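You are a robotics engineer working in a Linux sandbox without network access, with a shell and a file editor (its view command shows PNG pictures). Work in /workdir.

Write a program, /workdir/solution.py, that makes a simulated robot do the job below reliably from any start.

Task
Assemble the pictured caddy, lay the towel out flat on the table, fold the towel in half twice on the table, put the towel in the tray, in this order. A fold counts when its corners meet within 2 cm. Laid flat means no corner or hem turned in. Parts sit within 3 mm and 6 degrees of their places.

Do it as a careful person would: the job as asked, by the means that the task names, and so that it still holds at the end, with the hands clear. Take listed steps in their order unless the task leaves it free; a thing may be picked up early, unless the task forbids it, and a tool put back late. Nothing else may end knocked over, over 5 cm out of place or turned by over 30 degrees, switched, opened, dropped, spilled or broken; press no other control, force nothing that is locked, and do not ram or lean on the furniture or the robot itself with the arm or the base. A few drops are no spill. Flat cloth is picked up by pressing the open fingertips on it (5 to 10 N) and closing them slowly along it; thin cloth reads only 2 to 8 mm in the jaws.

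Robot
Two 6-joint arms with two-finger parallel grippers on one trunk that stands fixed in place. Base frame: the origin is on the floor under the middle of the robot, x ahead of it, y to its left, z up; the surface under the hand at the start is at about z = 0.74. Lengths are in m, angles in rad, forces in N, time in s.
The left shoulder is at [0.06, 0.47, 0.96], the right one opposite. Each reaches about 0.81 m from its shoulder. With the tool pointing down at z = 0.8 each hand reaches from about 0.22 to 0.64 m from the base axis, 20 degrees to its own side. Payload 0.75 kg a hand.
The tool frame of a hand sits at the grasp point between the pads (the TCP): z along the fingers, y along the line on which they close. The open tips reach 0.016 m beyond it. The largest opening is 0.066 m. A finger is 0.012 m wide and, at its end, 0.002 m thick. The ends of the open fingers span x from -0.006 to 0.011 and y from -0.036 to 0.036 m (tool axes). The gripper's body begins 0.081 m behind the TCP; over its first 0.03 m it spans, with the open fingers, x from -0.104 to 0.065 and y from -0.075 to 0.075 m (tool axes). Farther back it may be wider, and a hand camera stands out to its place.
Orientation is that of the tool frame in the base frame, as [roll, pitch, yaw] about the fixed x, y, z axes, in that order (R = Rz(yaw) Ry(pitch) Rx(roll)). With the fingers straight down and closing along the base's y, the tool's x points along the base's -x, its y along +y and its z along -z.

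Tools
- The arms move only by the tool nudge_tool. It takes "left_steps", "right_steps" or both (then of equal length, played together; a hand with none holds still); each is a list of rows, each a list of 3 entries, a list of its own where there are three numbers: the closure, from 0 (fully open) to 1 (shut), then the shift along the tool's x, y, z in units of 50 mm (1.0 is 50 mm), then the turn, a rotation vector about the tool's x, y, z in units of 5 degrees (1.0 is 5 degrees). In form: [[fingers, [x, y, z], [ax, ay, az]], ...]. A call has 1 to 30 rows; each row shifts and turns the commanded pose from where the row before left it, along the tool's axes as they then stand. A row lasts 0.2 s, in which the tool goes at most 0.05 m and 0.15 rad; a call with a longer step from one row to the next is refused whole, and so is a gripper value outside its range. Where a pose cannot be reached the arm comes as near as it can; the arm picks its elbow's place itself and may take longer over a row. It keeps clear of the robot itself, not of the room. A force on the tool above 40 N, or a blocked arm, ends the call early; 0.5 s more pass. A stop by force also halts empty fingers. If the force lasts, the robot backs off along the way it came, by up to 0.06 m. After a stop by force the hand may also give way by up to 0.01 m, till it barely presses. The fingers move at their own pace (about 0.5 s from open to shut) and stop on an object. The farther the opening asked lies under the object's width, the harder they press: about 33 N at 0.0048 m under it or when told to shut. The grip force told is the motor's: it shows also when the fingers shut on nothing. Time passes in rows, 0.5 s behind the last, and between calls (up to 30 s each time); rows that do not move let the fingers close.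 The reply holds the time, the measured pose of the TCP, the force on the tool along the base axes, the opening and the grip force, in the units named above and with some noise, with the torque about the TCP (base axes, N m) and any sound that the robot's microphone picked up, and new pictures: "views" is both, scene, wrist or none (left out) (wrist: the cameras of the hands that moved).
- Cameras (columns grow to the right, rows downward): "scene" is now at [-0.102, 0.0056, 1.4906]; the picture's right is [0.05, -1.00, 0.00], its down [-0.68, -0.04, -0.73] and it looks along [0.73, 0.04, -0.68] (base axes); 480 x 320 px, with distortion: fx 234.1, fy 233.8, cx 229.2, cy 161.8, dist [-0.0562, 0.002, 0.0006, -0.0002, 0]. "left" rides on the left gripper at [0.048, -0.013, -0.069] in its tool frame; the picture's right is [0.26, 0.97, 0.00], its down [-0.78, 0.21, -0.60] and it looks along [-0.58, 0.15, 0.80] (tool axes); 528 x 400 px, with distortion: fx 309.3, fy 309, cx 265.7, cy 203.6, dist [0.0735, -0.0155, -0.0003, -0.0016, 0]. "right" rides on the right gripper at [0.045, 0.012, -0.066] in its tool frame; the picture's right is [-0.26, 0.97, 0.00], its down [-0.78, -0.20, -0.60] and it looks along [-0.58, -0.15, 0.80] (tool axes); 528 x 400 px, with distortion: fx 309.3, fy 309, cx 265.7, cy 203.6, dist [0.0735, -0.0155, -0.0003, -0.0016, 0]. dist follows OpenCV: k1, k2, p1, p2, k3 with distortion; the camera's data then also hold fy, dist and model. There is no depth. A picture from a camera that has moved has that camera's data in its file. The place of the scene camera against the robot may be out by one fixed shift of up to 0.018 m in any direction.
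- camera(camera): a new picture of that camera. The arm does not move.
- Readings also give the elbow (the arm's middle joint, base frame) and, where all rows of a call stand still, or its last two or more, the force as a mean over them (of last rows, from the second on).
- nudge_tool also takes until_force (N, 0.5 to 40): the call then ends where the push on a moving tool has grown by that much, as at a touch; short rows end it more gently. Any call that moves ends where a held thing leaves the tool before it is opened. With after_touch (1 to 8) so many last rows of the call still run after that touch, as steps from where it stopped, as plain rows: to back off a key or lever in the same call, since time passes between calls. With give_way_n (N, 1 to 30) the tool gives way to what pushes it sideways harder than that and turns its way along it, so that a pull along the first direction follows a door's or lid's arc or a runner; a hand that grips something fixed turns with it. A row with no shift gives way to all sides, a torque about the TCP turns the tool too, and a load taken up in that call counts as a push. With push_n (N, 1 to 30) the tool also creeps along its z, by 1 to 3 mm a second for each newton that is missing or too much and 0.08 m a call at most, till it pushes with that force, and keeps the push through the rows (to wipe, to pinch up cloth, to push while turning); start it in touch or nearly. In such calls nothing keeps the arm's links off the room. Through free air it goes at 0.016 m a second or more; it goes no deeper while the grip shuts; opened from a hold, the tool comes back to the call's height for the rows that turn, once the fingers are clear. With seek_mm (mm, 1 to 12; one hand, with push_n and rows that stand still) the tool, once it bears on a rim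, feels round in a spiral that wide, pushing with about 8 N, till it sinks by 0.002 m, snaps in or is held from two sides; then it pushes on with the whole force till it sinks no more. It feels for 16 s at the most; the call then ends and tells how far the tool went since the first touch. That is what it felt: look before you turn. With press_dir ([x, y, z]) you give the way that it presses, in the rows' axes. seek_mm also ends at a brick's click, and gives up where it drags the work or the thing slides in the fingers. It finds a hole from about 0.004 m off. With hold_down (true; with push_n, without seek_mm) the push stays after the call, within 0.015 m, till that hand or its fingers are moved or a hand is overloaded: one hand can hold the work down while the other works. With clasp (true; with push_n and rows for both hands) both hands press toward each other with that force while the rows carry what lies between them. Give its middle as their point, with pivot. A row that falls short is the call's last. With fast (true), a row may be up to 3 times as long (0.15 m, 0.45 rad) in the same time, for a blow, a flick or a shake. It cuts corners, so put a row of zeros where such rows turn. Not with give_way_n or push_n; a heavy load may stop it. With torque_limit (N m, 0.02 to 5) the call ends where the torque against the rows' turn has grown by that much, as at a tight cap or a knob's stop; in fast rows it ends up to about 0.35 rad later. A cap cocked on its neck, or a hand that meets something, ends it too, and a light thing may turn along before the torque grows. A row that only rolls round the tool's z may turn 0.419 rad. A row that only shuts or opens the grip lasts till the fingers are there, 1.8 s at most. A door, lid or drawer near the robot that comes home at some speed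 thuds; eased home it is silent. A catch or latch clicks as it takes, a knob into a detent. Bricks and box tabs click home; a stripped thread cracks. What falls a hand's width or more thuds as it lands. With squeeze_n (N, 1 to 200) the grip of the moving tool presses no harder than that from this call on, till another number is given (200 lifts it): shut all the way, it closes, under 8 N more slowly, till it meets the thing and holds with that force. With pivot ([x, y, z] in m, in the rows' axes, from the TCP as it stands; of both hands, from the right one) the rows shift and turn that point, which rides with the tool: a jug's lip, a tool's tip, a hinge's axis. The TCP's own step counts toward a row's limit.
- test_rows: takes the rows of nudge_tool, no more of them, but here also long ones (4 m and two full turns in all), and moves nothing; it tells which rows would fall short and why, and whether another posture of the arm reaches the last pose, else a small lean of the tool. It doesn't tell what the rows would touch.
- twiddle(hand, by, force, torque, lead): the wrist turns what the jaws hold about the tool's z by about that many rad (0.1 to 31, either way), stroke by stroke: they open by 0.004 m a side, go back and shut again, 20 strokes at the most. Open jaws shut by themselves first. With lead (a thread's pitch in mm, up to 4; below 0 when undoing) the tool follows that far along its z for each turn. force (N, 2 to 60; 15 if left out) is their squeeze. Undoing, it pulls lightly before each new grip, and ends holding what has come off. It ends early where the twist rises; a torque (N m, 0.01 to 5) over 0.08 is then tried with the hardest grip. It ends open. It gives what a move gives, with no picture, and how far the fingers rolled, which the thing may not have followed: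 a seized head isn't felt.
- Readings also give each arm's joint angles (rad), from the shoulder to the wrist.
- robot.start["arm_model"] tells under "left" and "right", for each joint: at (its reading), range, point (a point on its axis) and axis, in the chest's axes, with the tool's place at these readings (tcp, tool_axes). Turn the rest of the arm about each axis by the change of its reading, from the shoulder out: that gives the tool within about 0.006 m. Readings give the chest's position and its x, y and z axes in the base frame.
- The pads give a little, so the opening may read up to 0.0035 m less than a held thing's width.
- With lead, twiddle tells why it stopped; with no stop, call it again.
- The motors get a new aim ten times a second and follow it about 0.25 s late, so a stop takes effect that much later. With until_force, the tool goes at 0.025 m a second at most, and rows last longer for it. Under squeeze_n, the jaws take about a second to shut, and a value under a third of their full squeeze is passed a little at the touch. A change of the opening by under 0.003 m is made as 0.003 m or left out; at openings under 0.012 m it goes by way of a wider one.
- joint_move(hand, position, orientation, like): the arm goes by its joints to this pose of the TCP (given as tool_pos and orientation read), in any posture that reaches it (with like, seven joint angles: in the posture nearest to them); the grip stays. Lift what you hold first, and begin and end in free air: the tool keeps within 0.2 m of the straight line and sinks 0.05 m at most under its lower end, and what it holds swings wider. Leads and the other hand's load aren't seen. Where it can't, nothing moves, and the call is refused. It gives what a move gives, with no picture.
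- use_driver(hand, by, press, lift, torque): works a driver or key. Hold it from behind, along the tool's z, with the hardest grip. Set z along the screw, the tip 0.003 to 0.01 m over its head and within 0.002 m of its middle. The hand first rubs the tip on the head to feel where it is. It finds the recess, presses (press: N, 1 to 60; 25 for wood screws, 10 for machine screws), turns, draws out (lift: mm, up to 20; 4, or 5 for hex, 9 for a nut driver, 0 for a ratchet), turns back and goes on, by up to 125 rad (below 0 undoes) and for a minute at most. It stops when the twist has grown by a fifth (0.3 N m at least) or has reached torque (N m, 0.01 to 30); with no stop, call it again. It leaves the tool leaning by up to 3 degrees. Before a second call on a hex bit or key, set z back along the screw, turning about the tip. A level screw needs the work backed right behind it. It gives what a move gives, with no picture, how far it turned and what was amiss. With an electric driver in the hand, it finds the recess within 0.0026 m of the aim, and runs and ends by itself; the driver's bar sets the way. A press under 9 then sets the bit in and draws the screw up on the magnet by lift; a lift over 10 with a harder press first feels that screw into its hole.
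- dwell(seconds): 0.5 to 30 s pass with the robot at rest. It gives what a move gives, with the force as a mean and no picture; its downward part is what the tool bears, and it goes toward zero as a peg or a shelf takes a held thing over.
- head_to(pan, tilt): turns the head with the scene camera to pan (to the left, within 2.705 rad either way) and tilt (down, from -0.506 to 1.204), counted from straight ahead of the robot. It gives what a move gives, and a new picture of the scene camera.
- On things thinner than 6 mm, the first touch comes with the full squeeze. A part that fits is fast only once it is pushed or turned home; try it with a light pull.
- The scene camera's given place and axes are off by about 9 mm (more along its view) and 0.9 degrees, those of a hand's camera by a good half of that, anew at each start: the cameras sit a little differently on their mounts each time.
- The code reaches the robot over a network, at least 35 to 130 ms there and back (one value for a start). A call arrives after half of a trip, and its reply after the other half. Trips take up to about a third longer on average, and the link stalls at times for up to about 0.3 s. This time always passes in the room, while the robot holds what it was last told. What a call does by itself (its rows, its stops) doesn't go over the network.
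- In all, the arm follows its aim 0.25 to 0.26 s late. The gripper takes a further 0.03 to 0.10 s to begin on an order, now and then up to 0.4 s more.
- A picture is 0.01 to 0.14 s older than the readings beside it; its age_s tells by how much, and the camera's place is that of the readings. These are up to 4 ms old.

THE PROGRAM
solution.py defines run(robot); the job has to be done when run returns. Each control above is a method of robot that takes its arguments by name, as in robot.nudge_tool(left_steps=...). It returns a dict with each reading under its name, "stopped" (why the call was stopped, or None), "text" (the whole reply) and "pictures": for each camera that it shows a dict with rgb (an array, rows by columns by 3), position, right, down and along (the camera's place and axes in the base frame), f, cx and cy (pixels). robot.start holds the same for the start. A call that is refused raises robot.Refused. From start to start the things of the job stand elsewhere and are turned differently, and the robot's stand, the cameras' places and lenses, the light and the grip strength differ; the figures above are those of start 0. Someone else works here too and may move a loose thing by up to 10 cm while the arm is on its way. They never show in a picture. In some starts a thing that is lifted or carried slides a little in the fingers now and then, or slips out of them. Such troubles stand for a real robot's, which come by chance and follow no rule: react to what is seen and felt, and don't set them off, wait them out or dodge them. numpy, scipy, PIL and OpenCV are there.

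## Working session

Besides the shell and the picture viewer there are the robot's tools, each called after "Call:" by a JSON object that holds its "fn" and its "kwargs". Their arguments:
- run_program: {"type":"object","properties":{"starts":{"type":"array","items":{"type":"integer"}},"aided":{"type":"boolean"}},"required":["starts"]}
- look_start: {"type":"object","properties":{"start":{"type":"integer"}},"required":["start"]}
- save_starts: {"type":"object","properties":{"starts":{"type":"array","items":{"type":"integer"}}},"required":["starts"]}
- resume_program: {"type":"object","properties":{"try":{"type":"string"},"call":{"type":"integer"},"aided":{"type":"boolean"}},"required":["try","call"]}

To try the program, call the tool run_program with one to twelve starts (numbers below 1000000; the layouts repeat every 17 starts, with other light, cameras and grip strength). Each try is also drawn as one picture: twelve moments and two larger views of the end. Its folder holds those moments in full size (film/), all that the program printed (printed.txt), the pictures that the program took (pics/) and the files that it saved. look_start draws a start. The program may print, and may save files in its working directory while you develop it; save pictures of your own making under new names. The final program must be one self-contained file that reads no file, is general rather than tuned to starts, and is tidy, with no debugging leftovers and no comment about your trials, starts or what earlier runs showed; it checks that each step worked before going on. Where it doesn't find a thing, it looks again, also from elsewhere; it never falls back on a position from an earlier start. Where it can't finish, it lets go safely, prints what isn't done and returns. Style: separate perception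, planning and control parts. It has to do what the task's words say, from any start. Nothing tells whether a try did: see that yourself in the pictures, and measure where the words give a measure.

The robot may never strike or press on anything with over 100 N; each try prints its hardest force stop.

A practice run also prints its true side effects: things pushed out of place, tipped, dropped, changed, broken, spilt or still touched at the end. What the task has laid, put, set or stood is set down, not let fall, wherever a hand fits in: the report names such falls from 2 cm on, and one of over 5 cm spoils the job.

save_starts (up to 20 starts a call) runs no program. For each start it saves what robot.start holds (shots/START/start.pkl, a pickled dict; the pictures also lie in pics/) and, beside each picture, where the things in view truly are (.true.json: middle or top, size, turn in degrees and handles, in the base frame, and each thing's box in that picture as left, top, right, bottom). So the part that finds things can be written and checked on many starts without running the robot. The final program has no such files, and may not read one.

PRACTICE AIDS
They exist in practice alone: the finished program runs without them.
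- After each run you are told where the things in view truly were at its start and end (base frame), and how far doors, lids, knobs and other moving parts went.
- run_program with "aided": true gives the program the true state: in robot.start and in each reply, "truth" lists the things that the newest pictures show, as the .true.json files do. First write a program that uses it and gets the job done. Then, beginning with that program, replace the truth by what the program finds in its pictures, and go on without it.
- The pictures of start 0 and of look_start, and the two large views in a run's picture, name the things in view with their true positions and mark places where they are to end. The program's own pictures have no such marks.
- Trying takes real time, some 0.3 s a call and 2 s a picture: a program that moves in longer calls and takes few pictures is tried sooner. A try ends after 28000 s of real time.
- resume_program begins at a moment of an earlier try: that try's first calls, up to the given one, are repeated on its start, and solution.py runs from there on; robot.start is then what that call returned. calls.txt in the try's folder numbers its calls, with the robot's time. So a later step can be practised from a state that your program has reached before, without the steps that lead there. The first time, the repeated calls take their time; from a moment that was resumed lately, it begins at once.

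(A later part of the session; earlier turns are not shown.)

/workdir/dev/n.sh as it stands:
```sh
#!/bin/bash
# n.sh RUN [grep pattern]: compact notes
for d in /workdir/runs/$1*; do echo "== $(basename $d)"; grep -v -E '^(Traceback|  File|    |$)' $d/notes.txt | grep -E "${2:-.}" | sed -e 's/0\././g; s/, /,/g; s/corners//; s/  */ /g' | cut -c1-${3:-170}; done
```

```bash
cd /workdir && dev/n.sh 051 'began|variant|FLAT|DONE|TRAY|END|RETRY|MOVE|closeup|tray at|local' 170; grep -h began runs/052_*/printed.txt | head -2
```

```text
== 051_start0
began 05:25:39
variant Bite(opening=.03,outer=-.006,tilt=.08,sweep=.0,thinnest=.001)
MOVE turn 420
RETRY # 74 the towel slipped out of the fingers <- lay_flat hang carry_both carry
MOVE turn 405
MOVE fling 432
FLAT # 169 t 390 {} .99
DONE fold_sheet # 195 t 435 {'10': [17,20],'32': [10,11]} .51
 closeup # 197 fold_sheet
 closeup # 199 fold_sheet
DONE turn_strip # 213 t 490 {'10': [15,19],'32': [5,5]} .5
DONE fold_strip # 248 t 550 {'20': [5,6],'30': [3,5],'32': [5,5]} .26
 closeup # 250 fold_strip
 closeup # 252 fold_strip
DONE turn_packet # 266 t 598 {'20': [3,6],'30': [3,6],'32': [5,5]} .26
 tray at [468,-197,740] -.11 goal [468,-197,740]
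TRAY # 286 t 648 {'20': [11,16],'30': [8,13],'32': [10,10]} .25
 local [[111,85,5],[-102,-25,6],[103,77,17],[114,77,15]]
 tray at [468,-197,740] -.11 goal [468,-197,740]
END # 293 t 662 {'20': [11,16],'30': [8,13],'32': [10,10]} .25
== 051_start1
began 05:25:40
variant Bite(opening=.03,outer=-.006,tilt=.08,sweep=.0,thinnest=.001)
MOVE turn 409
MOVE fling 432
MOVE turn 427
MOVE fling 427
MOVE fling 432
MOVE turn 432
MOVE fling 432
FLAT # 191 t 406 {} .96
DONE fold_sheet # 213 t 449 {'10': [12,12],'32': [5,5]} .52
 closeup # 215 fold_sheet
 closeup # 217 fold_sheet
RETRY # 229 the towel does not lie as it should <- put_towel_away fold_twice advance
MOVE turn 432
MOVE turn 416
MOVE fling 432
MOVE fling 431
MOVE turn 426
RETRY # 384 a move ended early: stopped in row 11 (right hand): the force on the tool passed its limit at 40 N (the readings are from after the stop); the commanded pose 
MOVE fling 426
MOVE turn 432
MOVE fling 424
== 051_start10
began 05:26:15
variant Bite(opening=.038,outer=-.006,tilt=.06,sweep=.0,thinnest=.001)
MOVE turn 368
MOVE turn 363
MOVE turn 361
MOVE turn 358
MOVE turn 432
MOVE fling 432
FLAT # 212 t 500 {} .99
DONE fold_sheet # 234 t 545 {'10': [20,24],'32': [9,10]} .51
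 closeup # 236 fold_sheet
 closeup # 238 fold_sheet
DONE turn_strip # 251 t 609 {'10': [19,23],'32': [14,14]} .51
MOVE slide left [6,159]
MOVE slide left [12,160]
RETRY # 284 the towel's far are hidden <- advance fold_strip fold far_corners
RETRY # 292 the towel does not lie as it should <- put_towel_away fold_twice advance
MOVE turn 421
MOVE fling 424
MOVE fling 432
MOVE turn 424
MOVE turn 432
MOVE fling 432
== 051_start15
began 05:26:20
variant Bite(opening=.038,outer=-.006,tilt=.06,sweep=.0,thinnest=.001)
MOVE turn 419
MOVE turn 354
MOVE turn 404
MOVE fling 425
MOVE fling 424
MOVE turn 425
MOVE turn 412
MOVE turn 410
MOVE turn 432
MOVE turn 420
MOVE fling 425
MOVE fling 425
MOVE turn 425
MOVE turn 432
MOVE turn 424
MOVE turn 426
MOVE fling 425
MOVE fling 422
== 051_start16
began 05:26:18
variant Bite(opening=.03,outer=-.006,tilt=.08,sweep=.0,thinnest=.001)
MOVE turn 399
MOVE turn 424
MOVE fling 425
MOVE fling 430
MOVE turn 424
MOVE fling 427
MOVE fling 424
MOVE turn 424
MOVE turn 428
MOVE fling 432
FLAT # 285 t 642 {} .97
DONE fold_sheet # 306 t 678 {'10': [6,6],'32': [16,16]} .52
 closeup # 308 fold_sheet
 closeup # 310 fold_sheet
DONE turn_strip # 323 t 732 {'10': [7,7],'32': [14,14]} .51
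MOVE slide left [4,256]
RETRY # 346 the towel's far are hidden <- advance fold_strip fold far_corners
RETRY # 354 the towel does not lie as it should <- put_towel_away fold_twice advance
RETRY # 390 a move ended early: stopped in row 9 (right hand): the held thing left the tool; the commanded pose is now the measured one <- lay_flat take_long_hem lay_diag
RETRY # 407 the towel is not where it was seen <- lay_flat take_diagonal take_tip tip_toward
RETRY # 417 the towel is not where it was seen <- lay_flat take_diagonal take_tip tip_toward
MOVE fetch
== 051_start2
began 05:25:40
variant Bite(opening=.038,outer=-.006,tilt=.06,sweep=.0,thinnest=.001)
MOVE turn 432
MOVE turn 333
MOVE turn 348
MOVE slide right [7,-2]
MOVE turn 432
RETRY # 171 no corner of the towel was caught <- lay_flat take_diagonal
MOVE turn 432
MOVE fling 425
FLAT # 270 t 700 {} 1.0
DONE fold_sheet # 294 t 740 {'10': [15,15],'32': [20,23]} .51
 closeup # 296 fold_sheet
 closeup # 298 fold_sheet
DONE turn_strip # 311 t 794 {'10': [14,15],'32': [19,23]} .5
DONE fold_strip # 336 t 840 {'10': [12,14],'20': [17,21],'21': [13,22],'30': [10,10],'31': [2,4],'32': [12,19]} .27
 closeup # 338 fold_strip
 closeup # 340 fold_strip
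DONE turn_packet # 352 t 887 {'10': [11,13],'20': [16,20],'21': [13,22],'30': [10,11],'31': [1,2],'32': [11,20]} .25
 tray at [423,-187,740] .01 goal [423,-187,740]
RETRY # 387 a side of the towel could not be pinched up <- stow put_in_tray take_side
 tray at [423,-187,740] .01 goal [423,-187,740]
RETRY # 395 the towel does not lie in the tray <- put_towel_away stow
== 051_start22
began 05:26:18
variant Bite(opening=.038,outer=-.006,tilt=.06,sweep=.0,thinnest=.001)
MOVE turn 432
MOVE turn 426
MOVE turn 425
MOVE fling 432
MOVE turn 424
RETRY # 178 no corner of the towel was caught <- lay_flat take_diagonal
MOVE turn 417
MOVE turn 422
RETRY # 332 a move ended early: stopped in row 6 (right hand): the held thing left the tool; the commanded pose is now the measured one <- lay_flat hang carry_both carry 
MOVE turn 424
== 051_start26
began 05:26:18
variant Bite(opening=.038,outer=-.006,tilt=.06,sweep=.0,thinnest=.001)
MOVE turn 406
MOVE turn 432
MOVE fling 428
MOVE fling 432
FLAT # 121 t 267 {} .99
DONE fold_sheet # 142 t 308 {'10': [1,10],'32': [6,12]} .51
 closeup # 144 fold_sheet
 closeup # 146 fold_sheet
DONE turn_strip # 158 t 367 {'10': [2,10],'32': [0,5]} .51
DONE fold_strip # 180 t 407 {'10': [21,21],'20': [20,26],'21': [5,19],'30': [19,26],'31': [6,21],'32': [1,2]} .26
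 closeup # 182 fold_strip
 closeup # 184 fold_strip
DONE turn_packet # 198 t 458 {'10': [20,22],'20': [12,16],'21': [10,10],'30': [11,17],'31': [11,12],'32': [1,2]} .26
 tray at [455,-137,740] .22 goal [455,-137,740]
TRAY # 220 t 508 {'10': [47,48],'20': [55,55],'21': [14,16]} .29
 local [[92,116,15],[116,76,5],[109,64,13],[-76,-19,5]]
 tray at [455,-137,740] .22 goal [455,-137,740]
END # 227 t 521 {'10': [47,48],'20': [55,55],'21': [14,16]} .29
== 051_start3
began 05:25:38
variant Bite(opening=.038,outer=-.006,tilt=.06,sweep=.0,thinnest=.001)
MOVE turn 418
MOVE turn 386
RETRY # 82 a place on the towel is out of reach <- lay_flat take_side side_pinch edge_pinch pinch_pose
RETRY # 88 a place on the towel is out of reach <- lay_flat take_side side_pinch edge_pinch pinch_pose
RETRY # 129 a place on the towel is out of reach <- lay_flat take_long_hem take_tip tip_pinch edge_pinch pinch_pose
MOVE fetch
MOVE turn 383
MOVE fling 432
RETRY # 279 the towel is not where it was seen <- lay_flat __init__ corner tip_toward
RETRY # 285 the towel is not where it was seen <- lay_flat __init__ corner tip_toward
RETRY # 286 the towel is not where it was seen <- lay_flat __init__ corner tip_toward
RETRY # 287 the towel is not where it was seen <- lay_flat __init__ corner tip_toward
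RETRY # 288 the towel is not where it was seen <- lay_flat __init__ corner tip_toward
RETRY # 289 the towel is not where it was seen <- lay_flat __init__ corner tip_toward
RETRY # 290 the towel is not where it was seen <- lay_flat __init__ corner tip_toward
RETRY # 291 the towel is not where it was seen <- lay_flat __init__ corner tip_toward
RETRY # 292 the towel is not where it was seen <- lay_flat __init__ corner tip_toward
RETRY # 293 the towel is not where it was seen <- lay_flat __init__ corner tip_toward
RETRY # 294 the towel is not where it was seen <- lay_flat __init__ corner tip_toward
RETRY # 295 the towel is not where it was seen <- lay_flat __init__ corner tip_toward
RETRY # 296 the towel is not where it was seen <- lay_flat __init__ corner tip_toward
RETRY # 297 the towel is not where it was seen <- lay_flat __init__ corner tip_toward
RETRY # 298 the towel is not where it was seen <- lay_flat __init__ corner tip_toward
RETRY # 299 the towel is not where it was seen <- lay_flat __init__ corner tip_toward
RETRY # 300 the towel is not where it was seen <- lay_flat __init__ corner tip_toward
RETRY # 301 the towel is not where it was seen <- lay_flat __init__ corner tip_toward
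RETRY # 302 the towel is not where it was seen <- lay_flat __init__ corner tip_toward
RETRY # 303 the towel is not where it was seen <- lay_flat __init__ corner tip_toward
RETRY # 304 the towel is not where it was seen <- lay_flat __init__ corner tip_toward
RETRY # 305 the towel is not where it was seen <- lay_flat __init__ corner tip_toward
== 051_start4
began 05:26:25
variant Bite(opening=.03,outer=-.006,tilt=.08,sweep=.0,thinnest=.001)
MOVE turn 421
MOVE fling 432
MOVE turn 432
MOVE turn 432
MOVE fling 432
MOVE turn 426
MOVE turn 426
MOVE turn 432
MOVE turn 432
MOVE turn 432
MOVE turn 432
MOVE turn 432
MOVE turn 415
MOVE turn 432
== 051_start6
began 05:25:41
variant Bite(opening=.038,outer=-.006,tilt=.06,sweep=.0,thinnest=.001)
MOVE turn 432
MOVE fling 424
MOVE fling 424
FLAT # 94 t 222 {} .98
DONE fold_sheet # 119 t 266 {'10': [32,35],'32': [6,16]} .5
 closeup # 121 fold_sheet
 closeup # 123 fold_sheet
RETRY # 130 a move ended early: stopped in row 24 (left hand): the force on the tool passed its limit at 40 N (the readings are from after the stop); the commanded pose i
DONE turn_strip # 139 t 320 {'10': [31,33],'32': [6,14]} .51
MOVE slide left [5,218]
RETRY # 152 a move ended early: it fell short <- advance fold_strip fold take_side pinch press_down play
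RETRY # 161 the towel does not lie as it should <- put_towel_away fold_twice advance
MOVE turn 418
MOVE turn 415
RETRY # 267 the towel slipped out of the fingers <- lay_flat fling_flat carry_both carry
MOVE fling 432
MOVE turn 432
MOVE fling 432
MOVE fling 432
MOVE turn 424
MOVE fling 426
FLAT # 388 t 910 {} .99
DONE fold_sheet # 409 t 956 {'10': [13,17],'32': [21,25]} .51
 closeup # 411 fold_sheet
 closeup # 413 fold_sheet
RETRY # 419 a move ended early: stopped in row 24 (left hand): the force on the tool passed its limit at 40 N (the readings are from after the stop); the commanded pose i
DONE turn_strip # 428 t 1008 {'10': [6,8],'32': [23,26]} .51
MOVE slide left [5,230]
RETRY # 449 the left arm cannot reach [.26 .19 .83] <- advance fold_strip fold carry_both carry carry reach
RETRY # 456 the towel does not lie as it should <- put_towel_away fold_twice advance
== 051_start8
began 05:25:40
variant Bite(opening=.03,outer=-.006,tilt=.08,sweep=.0,thinnest=.001)
MOVE turn 429
MOVE turn 432
MOVE turn 432
MOVE turn 432
RETRY # 123 a move ended early: stopped in row 6 (left hand): the held thing left the tool; the commanded pose is now the measured one <- lay_flat take_diagonal take_tail
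MOVE fling 432
FLAT # 152 t 355 {} .99
DONE fold_sheet # 176 t 402 {'10': [29,31],'32': [3,16]} .5
 closeup # 178 fold_sheet
 closeup # 180 fold_sheet
DONE turn_strip # 193 t 463 {'10': [27,28],'32': [8,17]} .48
DONE fold_strip # 218 t 508 {'21': [9,9],'31': [4,9],'32': [5,9]} .26
 closeup # 220 fold_strip
 closeup # 222 fold_strip
RETRY # 235 the towel does not lie as it should <- put_towel_away fold_twice advance
RETRY # 297 no corner of the towel was caught <- lay_flat take_diagonal
RETRY # 367 no corner of the towel was caught <- lay_flat take_diagonal
MOVE turn 432
MOVE turn 432
```

```bash
cd /workdir && cat src/54_towel.py
```

```text
# ======================================================================================
# The task: the towel
# ======================================================================================

ATTEMPTS = 5   # the most times that the towel is laid flat
ROUNDS = 30    # and the most moves that are spent on it each time
INSET = 0.017  # how far from its end a hem is pinched
HANG = 0.305   # how far the towel hangs down from a long hem
BITES = (SMALL_BITE, WIDE_BITE, WIDE_BITE, PLEAT)  # for one layer, in the order in which they are tried

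# The yaws of the left and the right hand on a hem, by the way that their cameras face. A hand is
# slimmer on its camera's side: it can lean farther that way, and come nearer to the other hand.
OUTWARD, RIGHTWARD, LEFTWARD = (-np.pi / 2, np.pi / 2), (np.pi / 2, np.pi / 2), (-np.pi / 2, -np.pi / 2)


def apart(span, facing):
    """How far each hand leans away from the other if their fingers are this near to each other."""
    lean = float(np.clip(10 * (0.195 - span), 0, 0.55))
    return lean * (facing == LEFTWARD), lean * (facing == RIGHTWARD)


class TowelHands:
    """The ways in which the two hands look at the towel, take it, carry it and let it go."""

    def __init__(self, place):
        self.place, self.rig = place, place.rig
        self.arms = self.left, self.right = place.rig.left, place.rig.right
        self.lane = Lane(place.near_edge, place.left_edge, place.tray)
        self.facing = OUTWARD

    @property
    def span(self):
        return length(self.left.tips - self.right.tips)

    def outline(self):
        return Outline([self.rig.look()], self.lane.chart, self.place)

    def survey(self):
        """Takes the arms out of the way and looks at the towel and the tray."""
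        self.place.rest(*self.arms)
        view = self.rig.look()
        self.place.follow_tray(view)
        self.lane = Lane(self.place.near_edge, self.place.left_edge, self.place.tray)
        return Outline([view], self.lane.chart, self.place)

    def close_up(self, view, place):
        return Outline([view], Chart(place - 0.12, place + 0.12, 0.001), self.place)

    def look_closely(self, poses):
        """Outlines that some hands see from just behind their poses."""
        motions = [arm.plan().swing(backed_off(arm.model, tool, 0.12), 0.25, opening=OPENING) for arm, tool in poses.items()]
        return [self.close_up(view, fingertips(tool)) for view, tool in zip(self.rig.play(*motions, look=True), poses.values())]

    def edge_pinch(self, arm, outline, inner, axis, widest, bite, **limits):
        """The pose for a bite at the cloth's edge, on a line through `inner`."""
        options = []
        for cost, way in swerves(axis, widest):
            fingers = outline.border(inner, way) + np.outer([bite.outer, bite.outer + bite.opening], heading(way)[:2])
            if self.place.bare(fingers, 0.018).all():
                options.append((cost, fingers.mean(0), way))
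        return pinch_pose(arm.model, options, TABLE + 0.0007, bite.tilt, bite.sweep, **limits)

    def tip_pinch(self, arm, tip, outline, bite=SMALL_BITE):
        return self.edge_pinch(arm, outline, tip.inside(0.024), tip.inward, 1.5, bite)

    def take_tip(self, arm, tip, outline):
        """Pinches up a tip of the towel."""
        for bite in BITES:
            outline, = self.look_closely({arm: self.tip_pinch(arm, tip, outline)})
            tip = outline.tip_toward(tip.inward + np.pi, tip.place, 0.05)
            pinch(self.rig, {arm: self.tip_pinch(arm, tip, outline, bite)}, bite)
            if arm.holds:
                return
        raise Failure("a tip of the towel could not be pinched up")

    def side_pinch(self, arm, outline, corners, bite):
        """The pose for a bite at this arm's end of the side between a left and a right corner."""
        index, yaw = self.arms.index(arm), bearing(corners[0] - corners[1]) - np.pi / 2
        inset = INSET + 0.008 * (bite.sweep > 0 and arm is self.right)
        inner = corners[index] + INSET * heading(yaw)[:2] + inset * unit(corners[1 - index] - corners[index])
        lean = apart(length(corners[0] - corners[1]) - 2 * INSET, self.facing)[index]
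        return self.edge_pinch(arm, outline, inner, yaw, 0.6, bite, like=yaw + self.facing[index], least_lean=lean or -0.75)

    def slide_corner(self, arm, corner):
        """Slides the near corner that an arm cannot take toward a place where it can."""
        ahead, across = self.lane.local(corner)
        widest, inward = (self.lane.width - 0.035, -0.035) if arm is self.left else (max(across - 0.03, 0.0), 0.035)
        shift = np.clip([np.clip(ahead, 0.045, 0.07) - ahead, np.clip(across, 0.0, widest) - across], -0.07, 0.07)
        path = [self.lane.at(*([ahead + 0.035, across + inward] + share * shift), 0.003) for share in np.linspace(0, 1, 5)]
        drag(self.rig, {self.left: path}, {self.left: pointing_down(-0.6)})

    def near_side(self, outline, bite):
        """The near corners of the towel, once both can be taken, and the outline that shows them."""
        for _ in range(4):
            corners = Hem(outline, self.lane.yaw).corners
            awkward = [(arm, corner) for arm, corner in zip(self.arms, corners)
                       if self.lane.local(corner)[0] < 0.014 or not feasible(self.side_pinch, arm, outline, corners, bite)]
            if not awkward:
                return corners, outline
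            self.slide_corner(*awkward[0])
            outline = self.survey()
        raise Failure("the towel's near side did not come within reach")

    def take_side(self, outline, bites, facing=OUTWARD):
        """Pinches up the near side of the towel at both its corners, trying the bites in turn.
        Returns where the corners lay, and how much cloth each hand has taken."""
        self.facing, taken = facing, np.zeros(2)
        corners, outline = self.near_side(outline, bites[0])
        outlines, yaw = dict.fromkeys(self.arms, outline), bearing(corners[0] - corners[1]) - np.pi / 2
        for bite in bites:
            arms = [arm for arm in self.arms if not arm.holds]
            outlines.update(zip(arms, self.look_closely({arm: self.side_pinch(arm, outlines[arm], corners, bite) for arm in arms})))
            for index in map(self.arms.index, arms):
                corners[index] = outlines[self.arms[index]].corner(corners[index], yaw + np.pi, yaw + np.pi * (0.5 - index))
                taken[index] = bite.outer + bite.opening
            pinch(self.rig, {arm: self.side_pinch(arm, outlines[arm], corners, bite) for arm in arms}, bite)
            missed = [arm for arm in self.arms if arm.width < bite.thinnest]
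            if not missed:
                return corners, taken
            smooth_out(self.rig, missed, -heading(yaw)) if any(arm.holds for arm in missed) else release(self.rig, missed)
        raise Failure("a side of the towel could not be pinched up")

    def along(self, stations, middle, span):
        """Places for both hands at stations (ahead, height) of the lane."""
        return [[self.lane.at(ahead, middle + side * span / 2, height) for side in (1, -1)] for ahead, height in stations]

    def landing(self, pair):
        """The rotations with which the hands set a side down on a pair of places, with level fingertips."""
        yaws, rotations = bearing(pair[0] - pair[1]) - np.pi / 2 + np.array(self.facing), {}
        for arm, place, yaw, lean in zip(self.arms, pair, yaws, apart(self.span, self.facing)):
            ways = [(cost, place, way) for cost, way in swerves(yaw + np.pi / 2, 0.7)]
            rotations[arm] = pinch_pose(arm.model, ways, place[2], like=yaw, least_lean=lean or -0.75)[:3, :3]
        return rotations

    def carry_both(self, pairs, speed=0.15, first=None, last=None, **options):
        """Carries a side of the towel through pairs of places for the left and the right hand. The
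        hands' rotations at the first and the last of them may be given."""
        routes, rotations = dict(zip(self.arms, zip(*pairs))), {}
        for arm, facing, lean in zip(self.arms, self.facing, apart(self.span, self.facing)):
            yaws = [bearing(a - b) - np.pi / 2 + facing for a, b in pairs]
            rotations[arm] = [pointing_down(yaw, lean, yaw) for yaw in yaws]
            for index, given in ((0, first), (-1, last)):
                if given:
                    rotations[arm][index] = given[arm]
        return carry(self.rig, routes, speed, rotations, **options)

    def farthest(self, across, height):
        """How far ahead in the lane the right hand gets."""
        rotation = pointing_down(self.lane.yaw + np.pi / 2)
        for ahead in np.arange(0.34, 0.1, -0.005):
            joints = reaching(self.right.model, self.lane.at(ahead, across, height), rotation)
            if joints is not None and stretch(joints) < 0.593:
                return ahead
        return 0.1

    def lay_down(self, arm):
        """Trails what hangs from one hand onto the lane, so that its tail lies near the robot."""
        stations = ((0.07, 0.2, 0.47), (0.36, 0.26, 0.03)) if arm is self.left else ((0.06, 0.03, 0.55), (0.08, 0.09, 0.05))
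        carry(self.rig, {arm: [point(arm.tips, TABLE + stations[0][2])] + [self.lane.at(*station) for station in stations]})
        release(self.rig, [arm], OPENING)

    def withdraw(self, arms):
        """Opens some hands where they are and takes them away."""
        for arm in arms:
            with contextlib.suppress(Failure):
                release(self.rig, [arm], OPENING)
        with contextlib.suppress(Failure):
            self.place.rest(*arms)

    def let_go(self):
        """Lowers whatever the hands hold onto the free table and takes them away."""
        aloft = [arm for arm in self.arms if arm.holds and arm.tips[2] > TABLE + 0.05]
        self.withdraw([arm for arm in self.arms if arm not in aloft and (arm.opening < OPENING or arm.tips[2] < TABLE + 0.1)])
        with contextlib.suppress(Failure):
            if len(aloft) == 2:
                self.carry_both(self.along([(0.08, 0.36), (0.2, 0.04)], min(self.span / 2 + 0.02, 0.22), min(self.span, 0.4)))
            elif aloft:
                self.lay_down(aloft[0])
        self.withdraw([arm for arm in aloft if arm.opening < OPENING])


class Spreading(TowelHands):
    """Takes the towel from a heap to lying flat, with a long hem near the robot."""

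    def fetch(self, outline):
        """Pinches the towel up wherever a hand gets at it, and lays it down in the lane."""
        places = outline.chart.xy[shrunk(outline.mask, 9)][::20]
        places = places[self.place.bare(places, 0.04) | self.place.in_tray(places, 0.04)]
        for arm in self.arms:
            for place in sorted(places, key=lambda place: length(place - arm.model.shoulder[:2, 3]))[:12]:
                ways = [(0, place, way) for way in (0, np.pi / 2)]
                if feasible(pinch_pose, arm.model, ways, level := TABLE + 0.001 + 0.004 * self.place.in_tray(place)):
                    tool = pinch_pose(arm.model, ways, level)
                    self.rig.play(arm.plan().goto(shifted(tool, 0.04 * UP)))
                    pinch(self.rig, {arm: tool}, PLEAT)
                    return self.lay_down(arm)
        raise Failure("the towel is out of reach")

    def free_corner(self, outline):
        """The tip that looks most like a corner of the towel, and the outline that shows it. If
        the towel is spread out, its near corners are the ones to trust."""
        middle, views = point(outline.contour.mean(0), TABLE), [self.rig.look()]
        with contextlib.suppress(Failure):
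            views += self.place.survey(self.left, [middle], middle + [-0.1, -0.05, 0.36], middle + [0.03, 0.08, 0.42], 2)
        outline, spread = Outline(views, self.lane.chart, self.place), outline.area > 0.55 * TOWEL_LENGTH * TOWEL_WIDTH
        tips = sorted(outline.tips(0.04, 2.6), key=lambda tip: abs(tip.angle - np.pi / 2) + 150 * tip.roughness
                      - 15 * length(tip.place - middle[:2]) + 6 * spread * tip.place[0])
        for tip in tips:
            if feasible(self.tip_pinch, self.left, tip, outline):
                return tip, outline
        raise Failure("the towel shows no tip to take it by")

    def trail(self, start, run):
        """Hangs the towel from the left hand and trails it over the table from a place. Returns its
        tail and the outline that shows it."""
        arm, way = self.left, heading(0.25)
        rotation = pointing_down(bearing(way) - np.pi / 2)
        carry(self.rig, {arm: [arm.tips + 0.12 * UP]}, 0.2, {arm: [arm.tool[:3, :3]]})
        self.rig.play(arm.plan().swing(arm.plan().reach(self.lane.at(0.1, 0.2, 0.58), rotation), 0.25).wait(2))
        carry(self.rig, {arm: [start + 0.58 * UP]}, 0.12, {arm: [rotation]})
        carry(self.rig, {arm: [start + ahead * way + height * UP for ahead, height in ((0.04, 0.54), (0.19, 0.42), (run, 0.35))]})
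        outline = self.outline()
        return outline.tip_toward(bearing(-way)), outline

    def take_tail(self):
        """Takes the tail of the towel with the right hand, unless it hangs too short for the left
        hand to hold a corner. Tells whether it did."""
        across, run = 0.05, 0.34
        for _ in range(4):
            tail, outline = self.trail(self.lane.at(0.01, across), run)
            if length(tail.place - self.left.tips[:2]) < 0.22:
                return False
            with contextlib.suppress(Failure):
                self.take_tip(self.right, tail, outline)
                return True
            if self.right.tips[2] < TABLE + 0.2:
                self.withdraw([self.right])
            miss = np.clip([0.07, 0.06] - self.lane.local(tail.place), -0.04, 0.06)
            run, across = run + miss[0], across + miss[1]
        raise Failure("the towel's tail did not come within reach")

    def take_diagonal(self, tip, outline):
        """Takes one corner with the left hand and the opposite one with the right. The lowest
        point of a hanging towel is always a corner."""
        for _ in range(3):
            self.take_tip(self.left, tip, outline)
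            if self.take_tail():
                return
            self.lay_down(self.left)
            outline = self.survey()
            tip = outline.tip_toward(self.lane.yaw + np.pi)
        raise Failure("no corner of the towel was caught")

    def lay_diagonal(self, middle):
        """Lays the towel down doubled along its diagonal, so that its other two corners lie out as
        peaks. Returns the outline."""
        span, height = 0.485, 0.09
        far = min(0.28, self.farthest(middle - span / 2, height) - 0.03)
        self.carry_both(self.along([(0.12, 0.3), (0.0, 0.31), (0.1, 0.25), (far - 0.07, 0.17), (far, height)], middle, span))
        outline = self.outline()
        lack = 0.035 - self.lane.local(outline.tip_toward(self.lane.yaw + np.pi).place)[0]
        if lack > 0.01:
            self.carry_both(self.along([(far, height + 1.3 * lack), (far, height)], middle, span))
            outline = self.outline()
        return outline

    def upper_peak(self, outline):
        """Of the peaks of the doubled towel, the one that no cloth lies on."""
        hands = self.lane.local((self.left.tips + self.right.tips) / 2)
        sharp = outline.tips(0.07, 2.2)
        blunt = [tip for tip in outline.tips(0.14, 2.3) if all(length(tip.place - other.place) > 0.07 for other in sharp)]
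        peaks = [tip for tip in sharp + blunt if np.cos(tip.inward - self.lane.yaw) > 0.4
                 and self.lane.local(tip.place)[0] < hands[0] - 0.07 and abs(self.lane.local(tip.place)[1] - hands[1]) < 0.21]
        peaks = sorted(sorted(peaks, key=lambda tip: tip.place[0])[:2], key=lambda tip: -tip.place[1])
        if not peaks:
            raise Failure("the towel did not open along its diagonal")
        return peaks[0 if len(peaks) == 1 or uppermost_peak(outline, *peaks) else 1]

    def take_long_hem(self):
        """From the diagonal to a long hem: the hand that is nearer to the upper peak lets go and takes that."""
        self.facing = OUTWARD
        self.carry_both([[self.lane.at(0.2, 0.33, 0.4), self.lane.at(0.06, -0.01, 0.26)]], 0.2)
        middle = np.clip(0.25 - self.lane.frame[1, 3], 0.15, 0.2)
        for shift in (0.0, 0.04):
            outline = self.lay_diagonal(middle - shift)
            hem = Hem(outline, self.lane.yaw)
            if hem.length > 0.42 and self.lane.local(hem.corners.mean(0))[0] < 0.13:
                return
            peak = self.upper_peak(outline)
            arm = min(self.arms, key=lambda arm: length(arm.tips[:2] - peak.place))
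            if feasible(self.tip_pinch, arm, peak, outline):
                ahead, across = self.lane.local(arm.tips)
                carry(self.rig, {arm: [self.lane.at(ahead - 0.04, np.clip(across, 0.0, 0.41), 0.03)]})
                release(self.rig, [arm])
                return self.take_tip(arm, peak, outline)
        raise Failure("the towel's upper peak did not come within reach")

    def hang(self):
        """Lifts the towel by the hem that is held and parts the hands till that is taut. Returns
        the span at which to carry it."""
        span = min(self.span, TOWEL_LENGTH - 2 * INSET - 0.01)
        above = self.along([(0.12, HANG + 0.04)], TOWEL_LENGTH / 2, span)[0]
        lifted = [point(arm.tips + 0.3 * (place - arm.tips), TABLE + 0.16) for arm, place in zip(self.arms, above)]
        self.carry_both([lifted, above], 0.2)
        widest = self.lane.at(0.12, TOWEL_LENGTH / 2 - span / 2 + TOWEL_LENGTH - 0.025, HANG + 0.04)
        with contextlib.suppress(Stopped):
            carry(self.rig, {self.left: [widest]}, 0.025, {self.left: [self.left.tool[:3, :3]]}, until_force=12)
        return max(span, min(self.span - 0.005, TOWEL_LENGTH - 2 * INSET - 0.002))

    def turn_hem_in(self, span):
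        """Lays the hanging towel down so that its free hem lies near the robot."""
        middle = TOWEL_LENGTH / 2
        far = min(0.26, self.farthest(middle - span / 2, 0.05))
        self.carry_both(self.along([(0.04, HANG + 0.06)], middle, span), 0.2)
        self.carry_both(self.along([(0.05, HANG + 0.01), (0.13, 0.25), (far, 0.14), (far, 0.05)], middle, span))
        release(self.rig, self.arms)

    def fling_flat(self, span):
        """Swings the hanging towel out, lands its free hem far away and draws it flat toward the robot."""
        middle, height = TOWEL_LENGTH / 2, HANG + 0.035
        end = min(0.33, self.farthest(middle - span / 2, height))
        stations = [(end - 0.19, height), (end, height), (end, height - 0.01), (end - 0.04, height - 0.07), (0.2, 0.15)]
        self.carry_both(self.along(stations[:1], middle, span), 0.12)
        self.carry_both(self.along(stations, middle, span), rows=(4, 2, 1, 1, 3), fast=True)
        pairs = self.along([(0.095, 0.035), (0.07, 0.005)], middle, span)
        self.carry_both(pairs, 0.12, last=self.landing(pairs[-1]))
        smooth_out(self.rig, self.arms, -heading(self.lane.yaw))

    def lay_flat(self, anew=False):
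        """Works on the towel till it lies flat; returns its outline. A fling smooths all but the hem
        that is held, so a faulty near hem is first turned away from the robot."""
        moves, mishaps = [], 0
        for _ in range(ROUNDS):
            try:
                outline = self.survey()
                if Sheet(outline).flat:
                    return outline
                hem = Hem(outline, self.lane.yaw)
                spread = outline.area > (0.33 if hem.neat else 0.45) * TOWEL_LENGTH * TOWEL_WIDTH and 0.36 < hem.length < 0.51
                if mishaps % 4 == 3 or self.place.in_tray(outline.contour).mean() > 0.3:
                    self.fetch(outline)
                elif anew or not spread or mishaps > 1 or moves.count("turn") == 3 or len(moves) == 7:
                    anew, moves = False, []
                    self.take_diagonal(*self.free_corner(outline))
                    self.take_long_hem()
                    self.turn_hem_in(self.hang())
                else:
                    moves.append("fling" if hem.neat and moves[-2:] != ["fling"] * 2 else "turn")
                    self.take_side(outline, BITES)
                    self.fling_flat(self.hang()) if moves[-1] == "fling" else self.turn_hem_in(self.hang())
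                mishaps = 0
            except Failure as failure:
                report(failure)
                self.let_go()
                mishaps += 1
        raise Failure("the towel could not be laid flat")


class Folding(TowelHands):
    """Folds the flat towel twice and puts it in the tray."""

    def fold(self, outline, half, bites, facing, level):
        """Lays the near side on the far one. Lifting the near side first draws the far one to where
        the right hand reaches it."""
        corners, taken = self.take_side(outline, bites, facing)
        tips, width = np.array([arm.tips[:2] for arm in self.arms]), length(corners[0] - corners[1])
        insets = (tips - corners) @ unit(corners[0] - corners[1])
        middle, span = self.lane.local(tips.mean(0))[1], self.span - 0.002
        far = min(0.035 + half, self.farthest(middle - span / 2 + 0.01, 0.007))
        hands, lift = far - half - 0.02, 1.4 * half - taken.mean()
        self.carry_both(self.along([(hands, 0.4 * lift)], middle, span))
        for _ in range(4):
            self.carry_both(self.along([(hands, lift), (hands, half - 0.04)], middle, span))
            views = [self.rig.look()]
            self.carry_both(self.along([(far - 0.12, 0.075)], middle, span), 0.12)
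            guesses = np.array(self.along([(far, 0)], middle, width)[0])[:, :2]
            goals = Outline(views + [self.rig.look()], self.lane.chart, self.place).far_corners(guesses, self.lane.yaw)
            across = unit(goals[0] - goals[1])
            ahead = np.array([across[1], -across[0]])
            goals += np.outer(insets, across) - np.outer(taken, ahead)
            pairs = [[point(goal - back * ahead, level + height) for goal in goals] for back, height in ((0.025, 0.03), (0.0, 0.005))]
            if feasible(self.landing, pairs[-1]) and feasible(self.landing, np.add(pairs[-1], point(0.6 * WIPE * ahead, 0))):
                self.carry_both(pairs, 0.1, last=self.landing(pairs[-1]))
                return smooth_out(self.rig, self.arms, point(ahead, 0))
            lift, middle = lift + 0.02, max(middle - 0.015, width / 2 - 0.015)
        raise Failure("the towel's far side did not come within reach")

    def fold_sheet(self, sheet):
        self.fold(sheet.outline, TOWEL_WIDTH / 2, BITES[:-1], OUTWARD, TABLE + 0.002)

    def fold_strip(self, sheet):
        self.fold(sheet.outline, TOWEL_LENGTH / 2, [TWO_EDGES] * 3, RIGHTWARD, TABLE + 0.005)

    def turn_round(self, sheet, spots, goal, rotations, beyond=0.0):
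        """Turns the towel on the table clockwise by a quarter turn, with the hands pressed on two
        spots of it (counted from its middle). The right hand goes straight to its goal."""
        start = point(sheet.corners.mean(0), TABLE) + rot_z(sheet.yaw) @ point(spots[1], 0)
        shares = np.linspace(0, 1, 25)
        rights = [start + share * (goal - start) + 0.004 * UP for share in shares]
        yaws = sheet.yaw + shares * (self.lane.yaw - np.pi / 2 - beyond - sheet.yaw)
        levers = [rot_z(yaw) @ point(np.subtract(*spots), 0) for yaw in yaws]
        drag(self.rig, {self.left: np.add(rights, levers), self.right: rights}, dict(zip(self.arms, rotations)))

    def turn_strip(self, sheet):
        """Turns the once folded towel lengthwise. It ends as far ahead as the left hand can take
        its far end, and as far left as the right hand can fold it."""
        border = next((across for across in np.arange(0.16, 0.0, -0.01) if self.farthest(across + 0.03, 0.007) > 0.255), 0.0)
        spots, rotation = ([-0.015, 0.185], [0.035, -0.19]), pointing_down(-0.6)
        for ahead in np.arange(0.095, 0.04, -0.005):
            goal = self.lane.at(ahead, border + 0.047)
            joints = reaching(self.left.model, goal + rot_z(self.lane.yaw - np.pi / 2) @ point(np.subtract(*spots), 0), rotation)
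            if joints is not None and stretch(joints) < 0.596:
                break
        self.turn_round(sheet, spots, goal, (rotation, pointing_down(1.3)))

    def turn_packet(self, sheet):
        """Turns the twice folded towel so that its open long side lies near the robot."""
        goal = self.lane.at(0.075, max(0.1, 0.085 - self.lane.frame[1, 3]))
        self.turn_round(sheet, ([-0.08, 0.055], [0.045, -0.055]), goal, (pointing_down(1.3), pointing_down(1.3, 0.5, 1.3)), 0.08)

    def slide_tray(self, goal):
        """Slides the tray sideways to a place, with the open fingers against its left wall."""
        for _ in range(2):
            tray, shift = self.place.tray, goal - self.place.tray.place
            if abs(shift[1]) < 0.02:
                return
            wall, way = apply(tray.pose(), [0, TRAY_SIZE[1] / 2, 0.012]), unit(shift)
            start, end = wall - 0.022 * way, wall + shift - 0.008 * way
            route = [start + 0.05 * UP, start, end, end - 0.012 * way, end - 0.012 * way + 0.05 * UP]
            rotation = pointing_down(tray.yaw + np.pi / 2)
            self.rig.play(self.right.plan().swing(self.right.plan().reach(route[0], rotation), 0.25, opening=OPENING))
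            carry(self.rig, {self.right: route[1:]}, 0.06, {self.right: [rotation] * 4})
            self.survey()

    def handy_place(self):
        """The nearest place for the tray at which the left hand gets over its right half."""
        self.facing, tray = LEFTWARD, self.place.tray.pose()
        pair = apply(tray, [[-0.112, -0.04, 0.19], [0.088, -0.04, 0.19]])
        shifts = np.outer(np.arange(0, 0.16, 0.01), [-0.1, 1, 0])
        return tray[:3, 3] + next((shift for shift in shifts if self.within_reach(pair + shift)), shifts[-1])

    def put_in_tray(self, sheet):
        """Lifts the folded towel by its open long side, turns it along the tray, swings its closed
        side over to the tray's right wall and lays it down from there."""
        self.take_side(sheet.outline, [FOUR_EDGES] * 3, LEFTWARD)
        tray, span, height = self.place.tray.pose(), self.span - 0.002, TOWEL_WIDTH / 2 + 0.03
        ahead, middle = self.lane.local((self.left.tips + self.right.tips) / 2)
        self.carry_both(self.along([(ahead + 0.025, 0.07), (ahead + 0.08, height)], middle, span), 0.1)

        def over(y, z):
            """Places over the tray, as near to these as both hands get."""
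            pairs = ([apply(tray, [side * span / 2 - 0.012, each, z]) for side in (-1, 1)] for each in np.arange(y, y + 0.12, 0.005))
            if (pair := next(filter(self.within_reach, pairs), None)) is None:
                raise Failure("the tray is out of reach")
            return np.array(pair)

        far = over(-0.05, height)
        start = far + 0.13 * tray[:3, 1]
        self.carry_both(wheeling([arm.tips for arm in self.arms], start))
        leaning = {arm: arm.model.tool(arm.plan().reach(place, pointing_down(self.place.tray.yaw)))[:3, :3]
                   for arm, place in zip(self.arms, (start + far) / 2)}
        self.carry_both([start], first=leaning)
        self.carry_both([start, far, over(-0.05, height - 0.065), over(0.02, 0.06)], rows=(3, 1, 1, 2), fast=True, first=leaning)
        self.carry_both([over(0.045, 0.03), over(0.06, 0.012)], 0.1)
        smooth_out(self.rig, self.arms, tray[:3, 1])

    def within_reach(self, pair):
        yaw = bearing(pair[0] - pair[1]) - np.pi / 2
        postures = [reaching(arm.model, place, pointing_down(yaw + facing)) for arm, place, facing in zip(self.arms, pair, self.facing)]
        return all(joints is not None and stretch(joints) < 0.59 and joints[4] > 0.3 for joints in postures)

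    def advance(self, sheet, step, size):
        """Makes a step till the towel lies with a new size, as long as it keeps its old one otherwise."""
        for _ in range(3):
            try:
                step(sheet)
            except Failure as failure:
                report(failure)
                self.let_go()
            before, sheet = sheet, Sheet(self.survey())
            if sheet.measures(*size):
                return sheet
            if not sheet.measures(*before.sides[:2]):
                break
        raise Failure("the towel does not lie as it should")

    def fold_twice(self, outline):
        """Returns the sheet of the folded towel, which lies ready to be lifted."""
        sheet, long, short = Sheet(outline), TOWEL_LENGTH, TOWEL_WIDTH / 2
        for step, size in ((self.fold_sheet, (long, short)), (self.turn_strip, (short, long)),
                           (self.fold_strip, (short, long / 2)), (self.turn_packet, (long / 2, short))):
            sheet = self.advance(sheet, step, size)
        return sheet

    def stow(self, sheet):
        """Puts the folded towel in the tray, which is slid nearer for that if need be, and back again."""
        home = self.place.tray.place
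        try:
            self.slide_tray(self.handy_place())
            self.put_in_tray(sheet)
        except Failure as failure:
            report(failure)
            self.let_go()
        self.survey()
        self.slide_tray(home)
        if not self.place.in_tray(self.survey().contour, -0.005).all():
            raise Failure("the towel does not lie in the tray")
```

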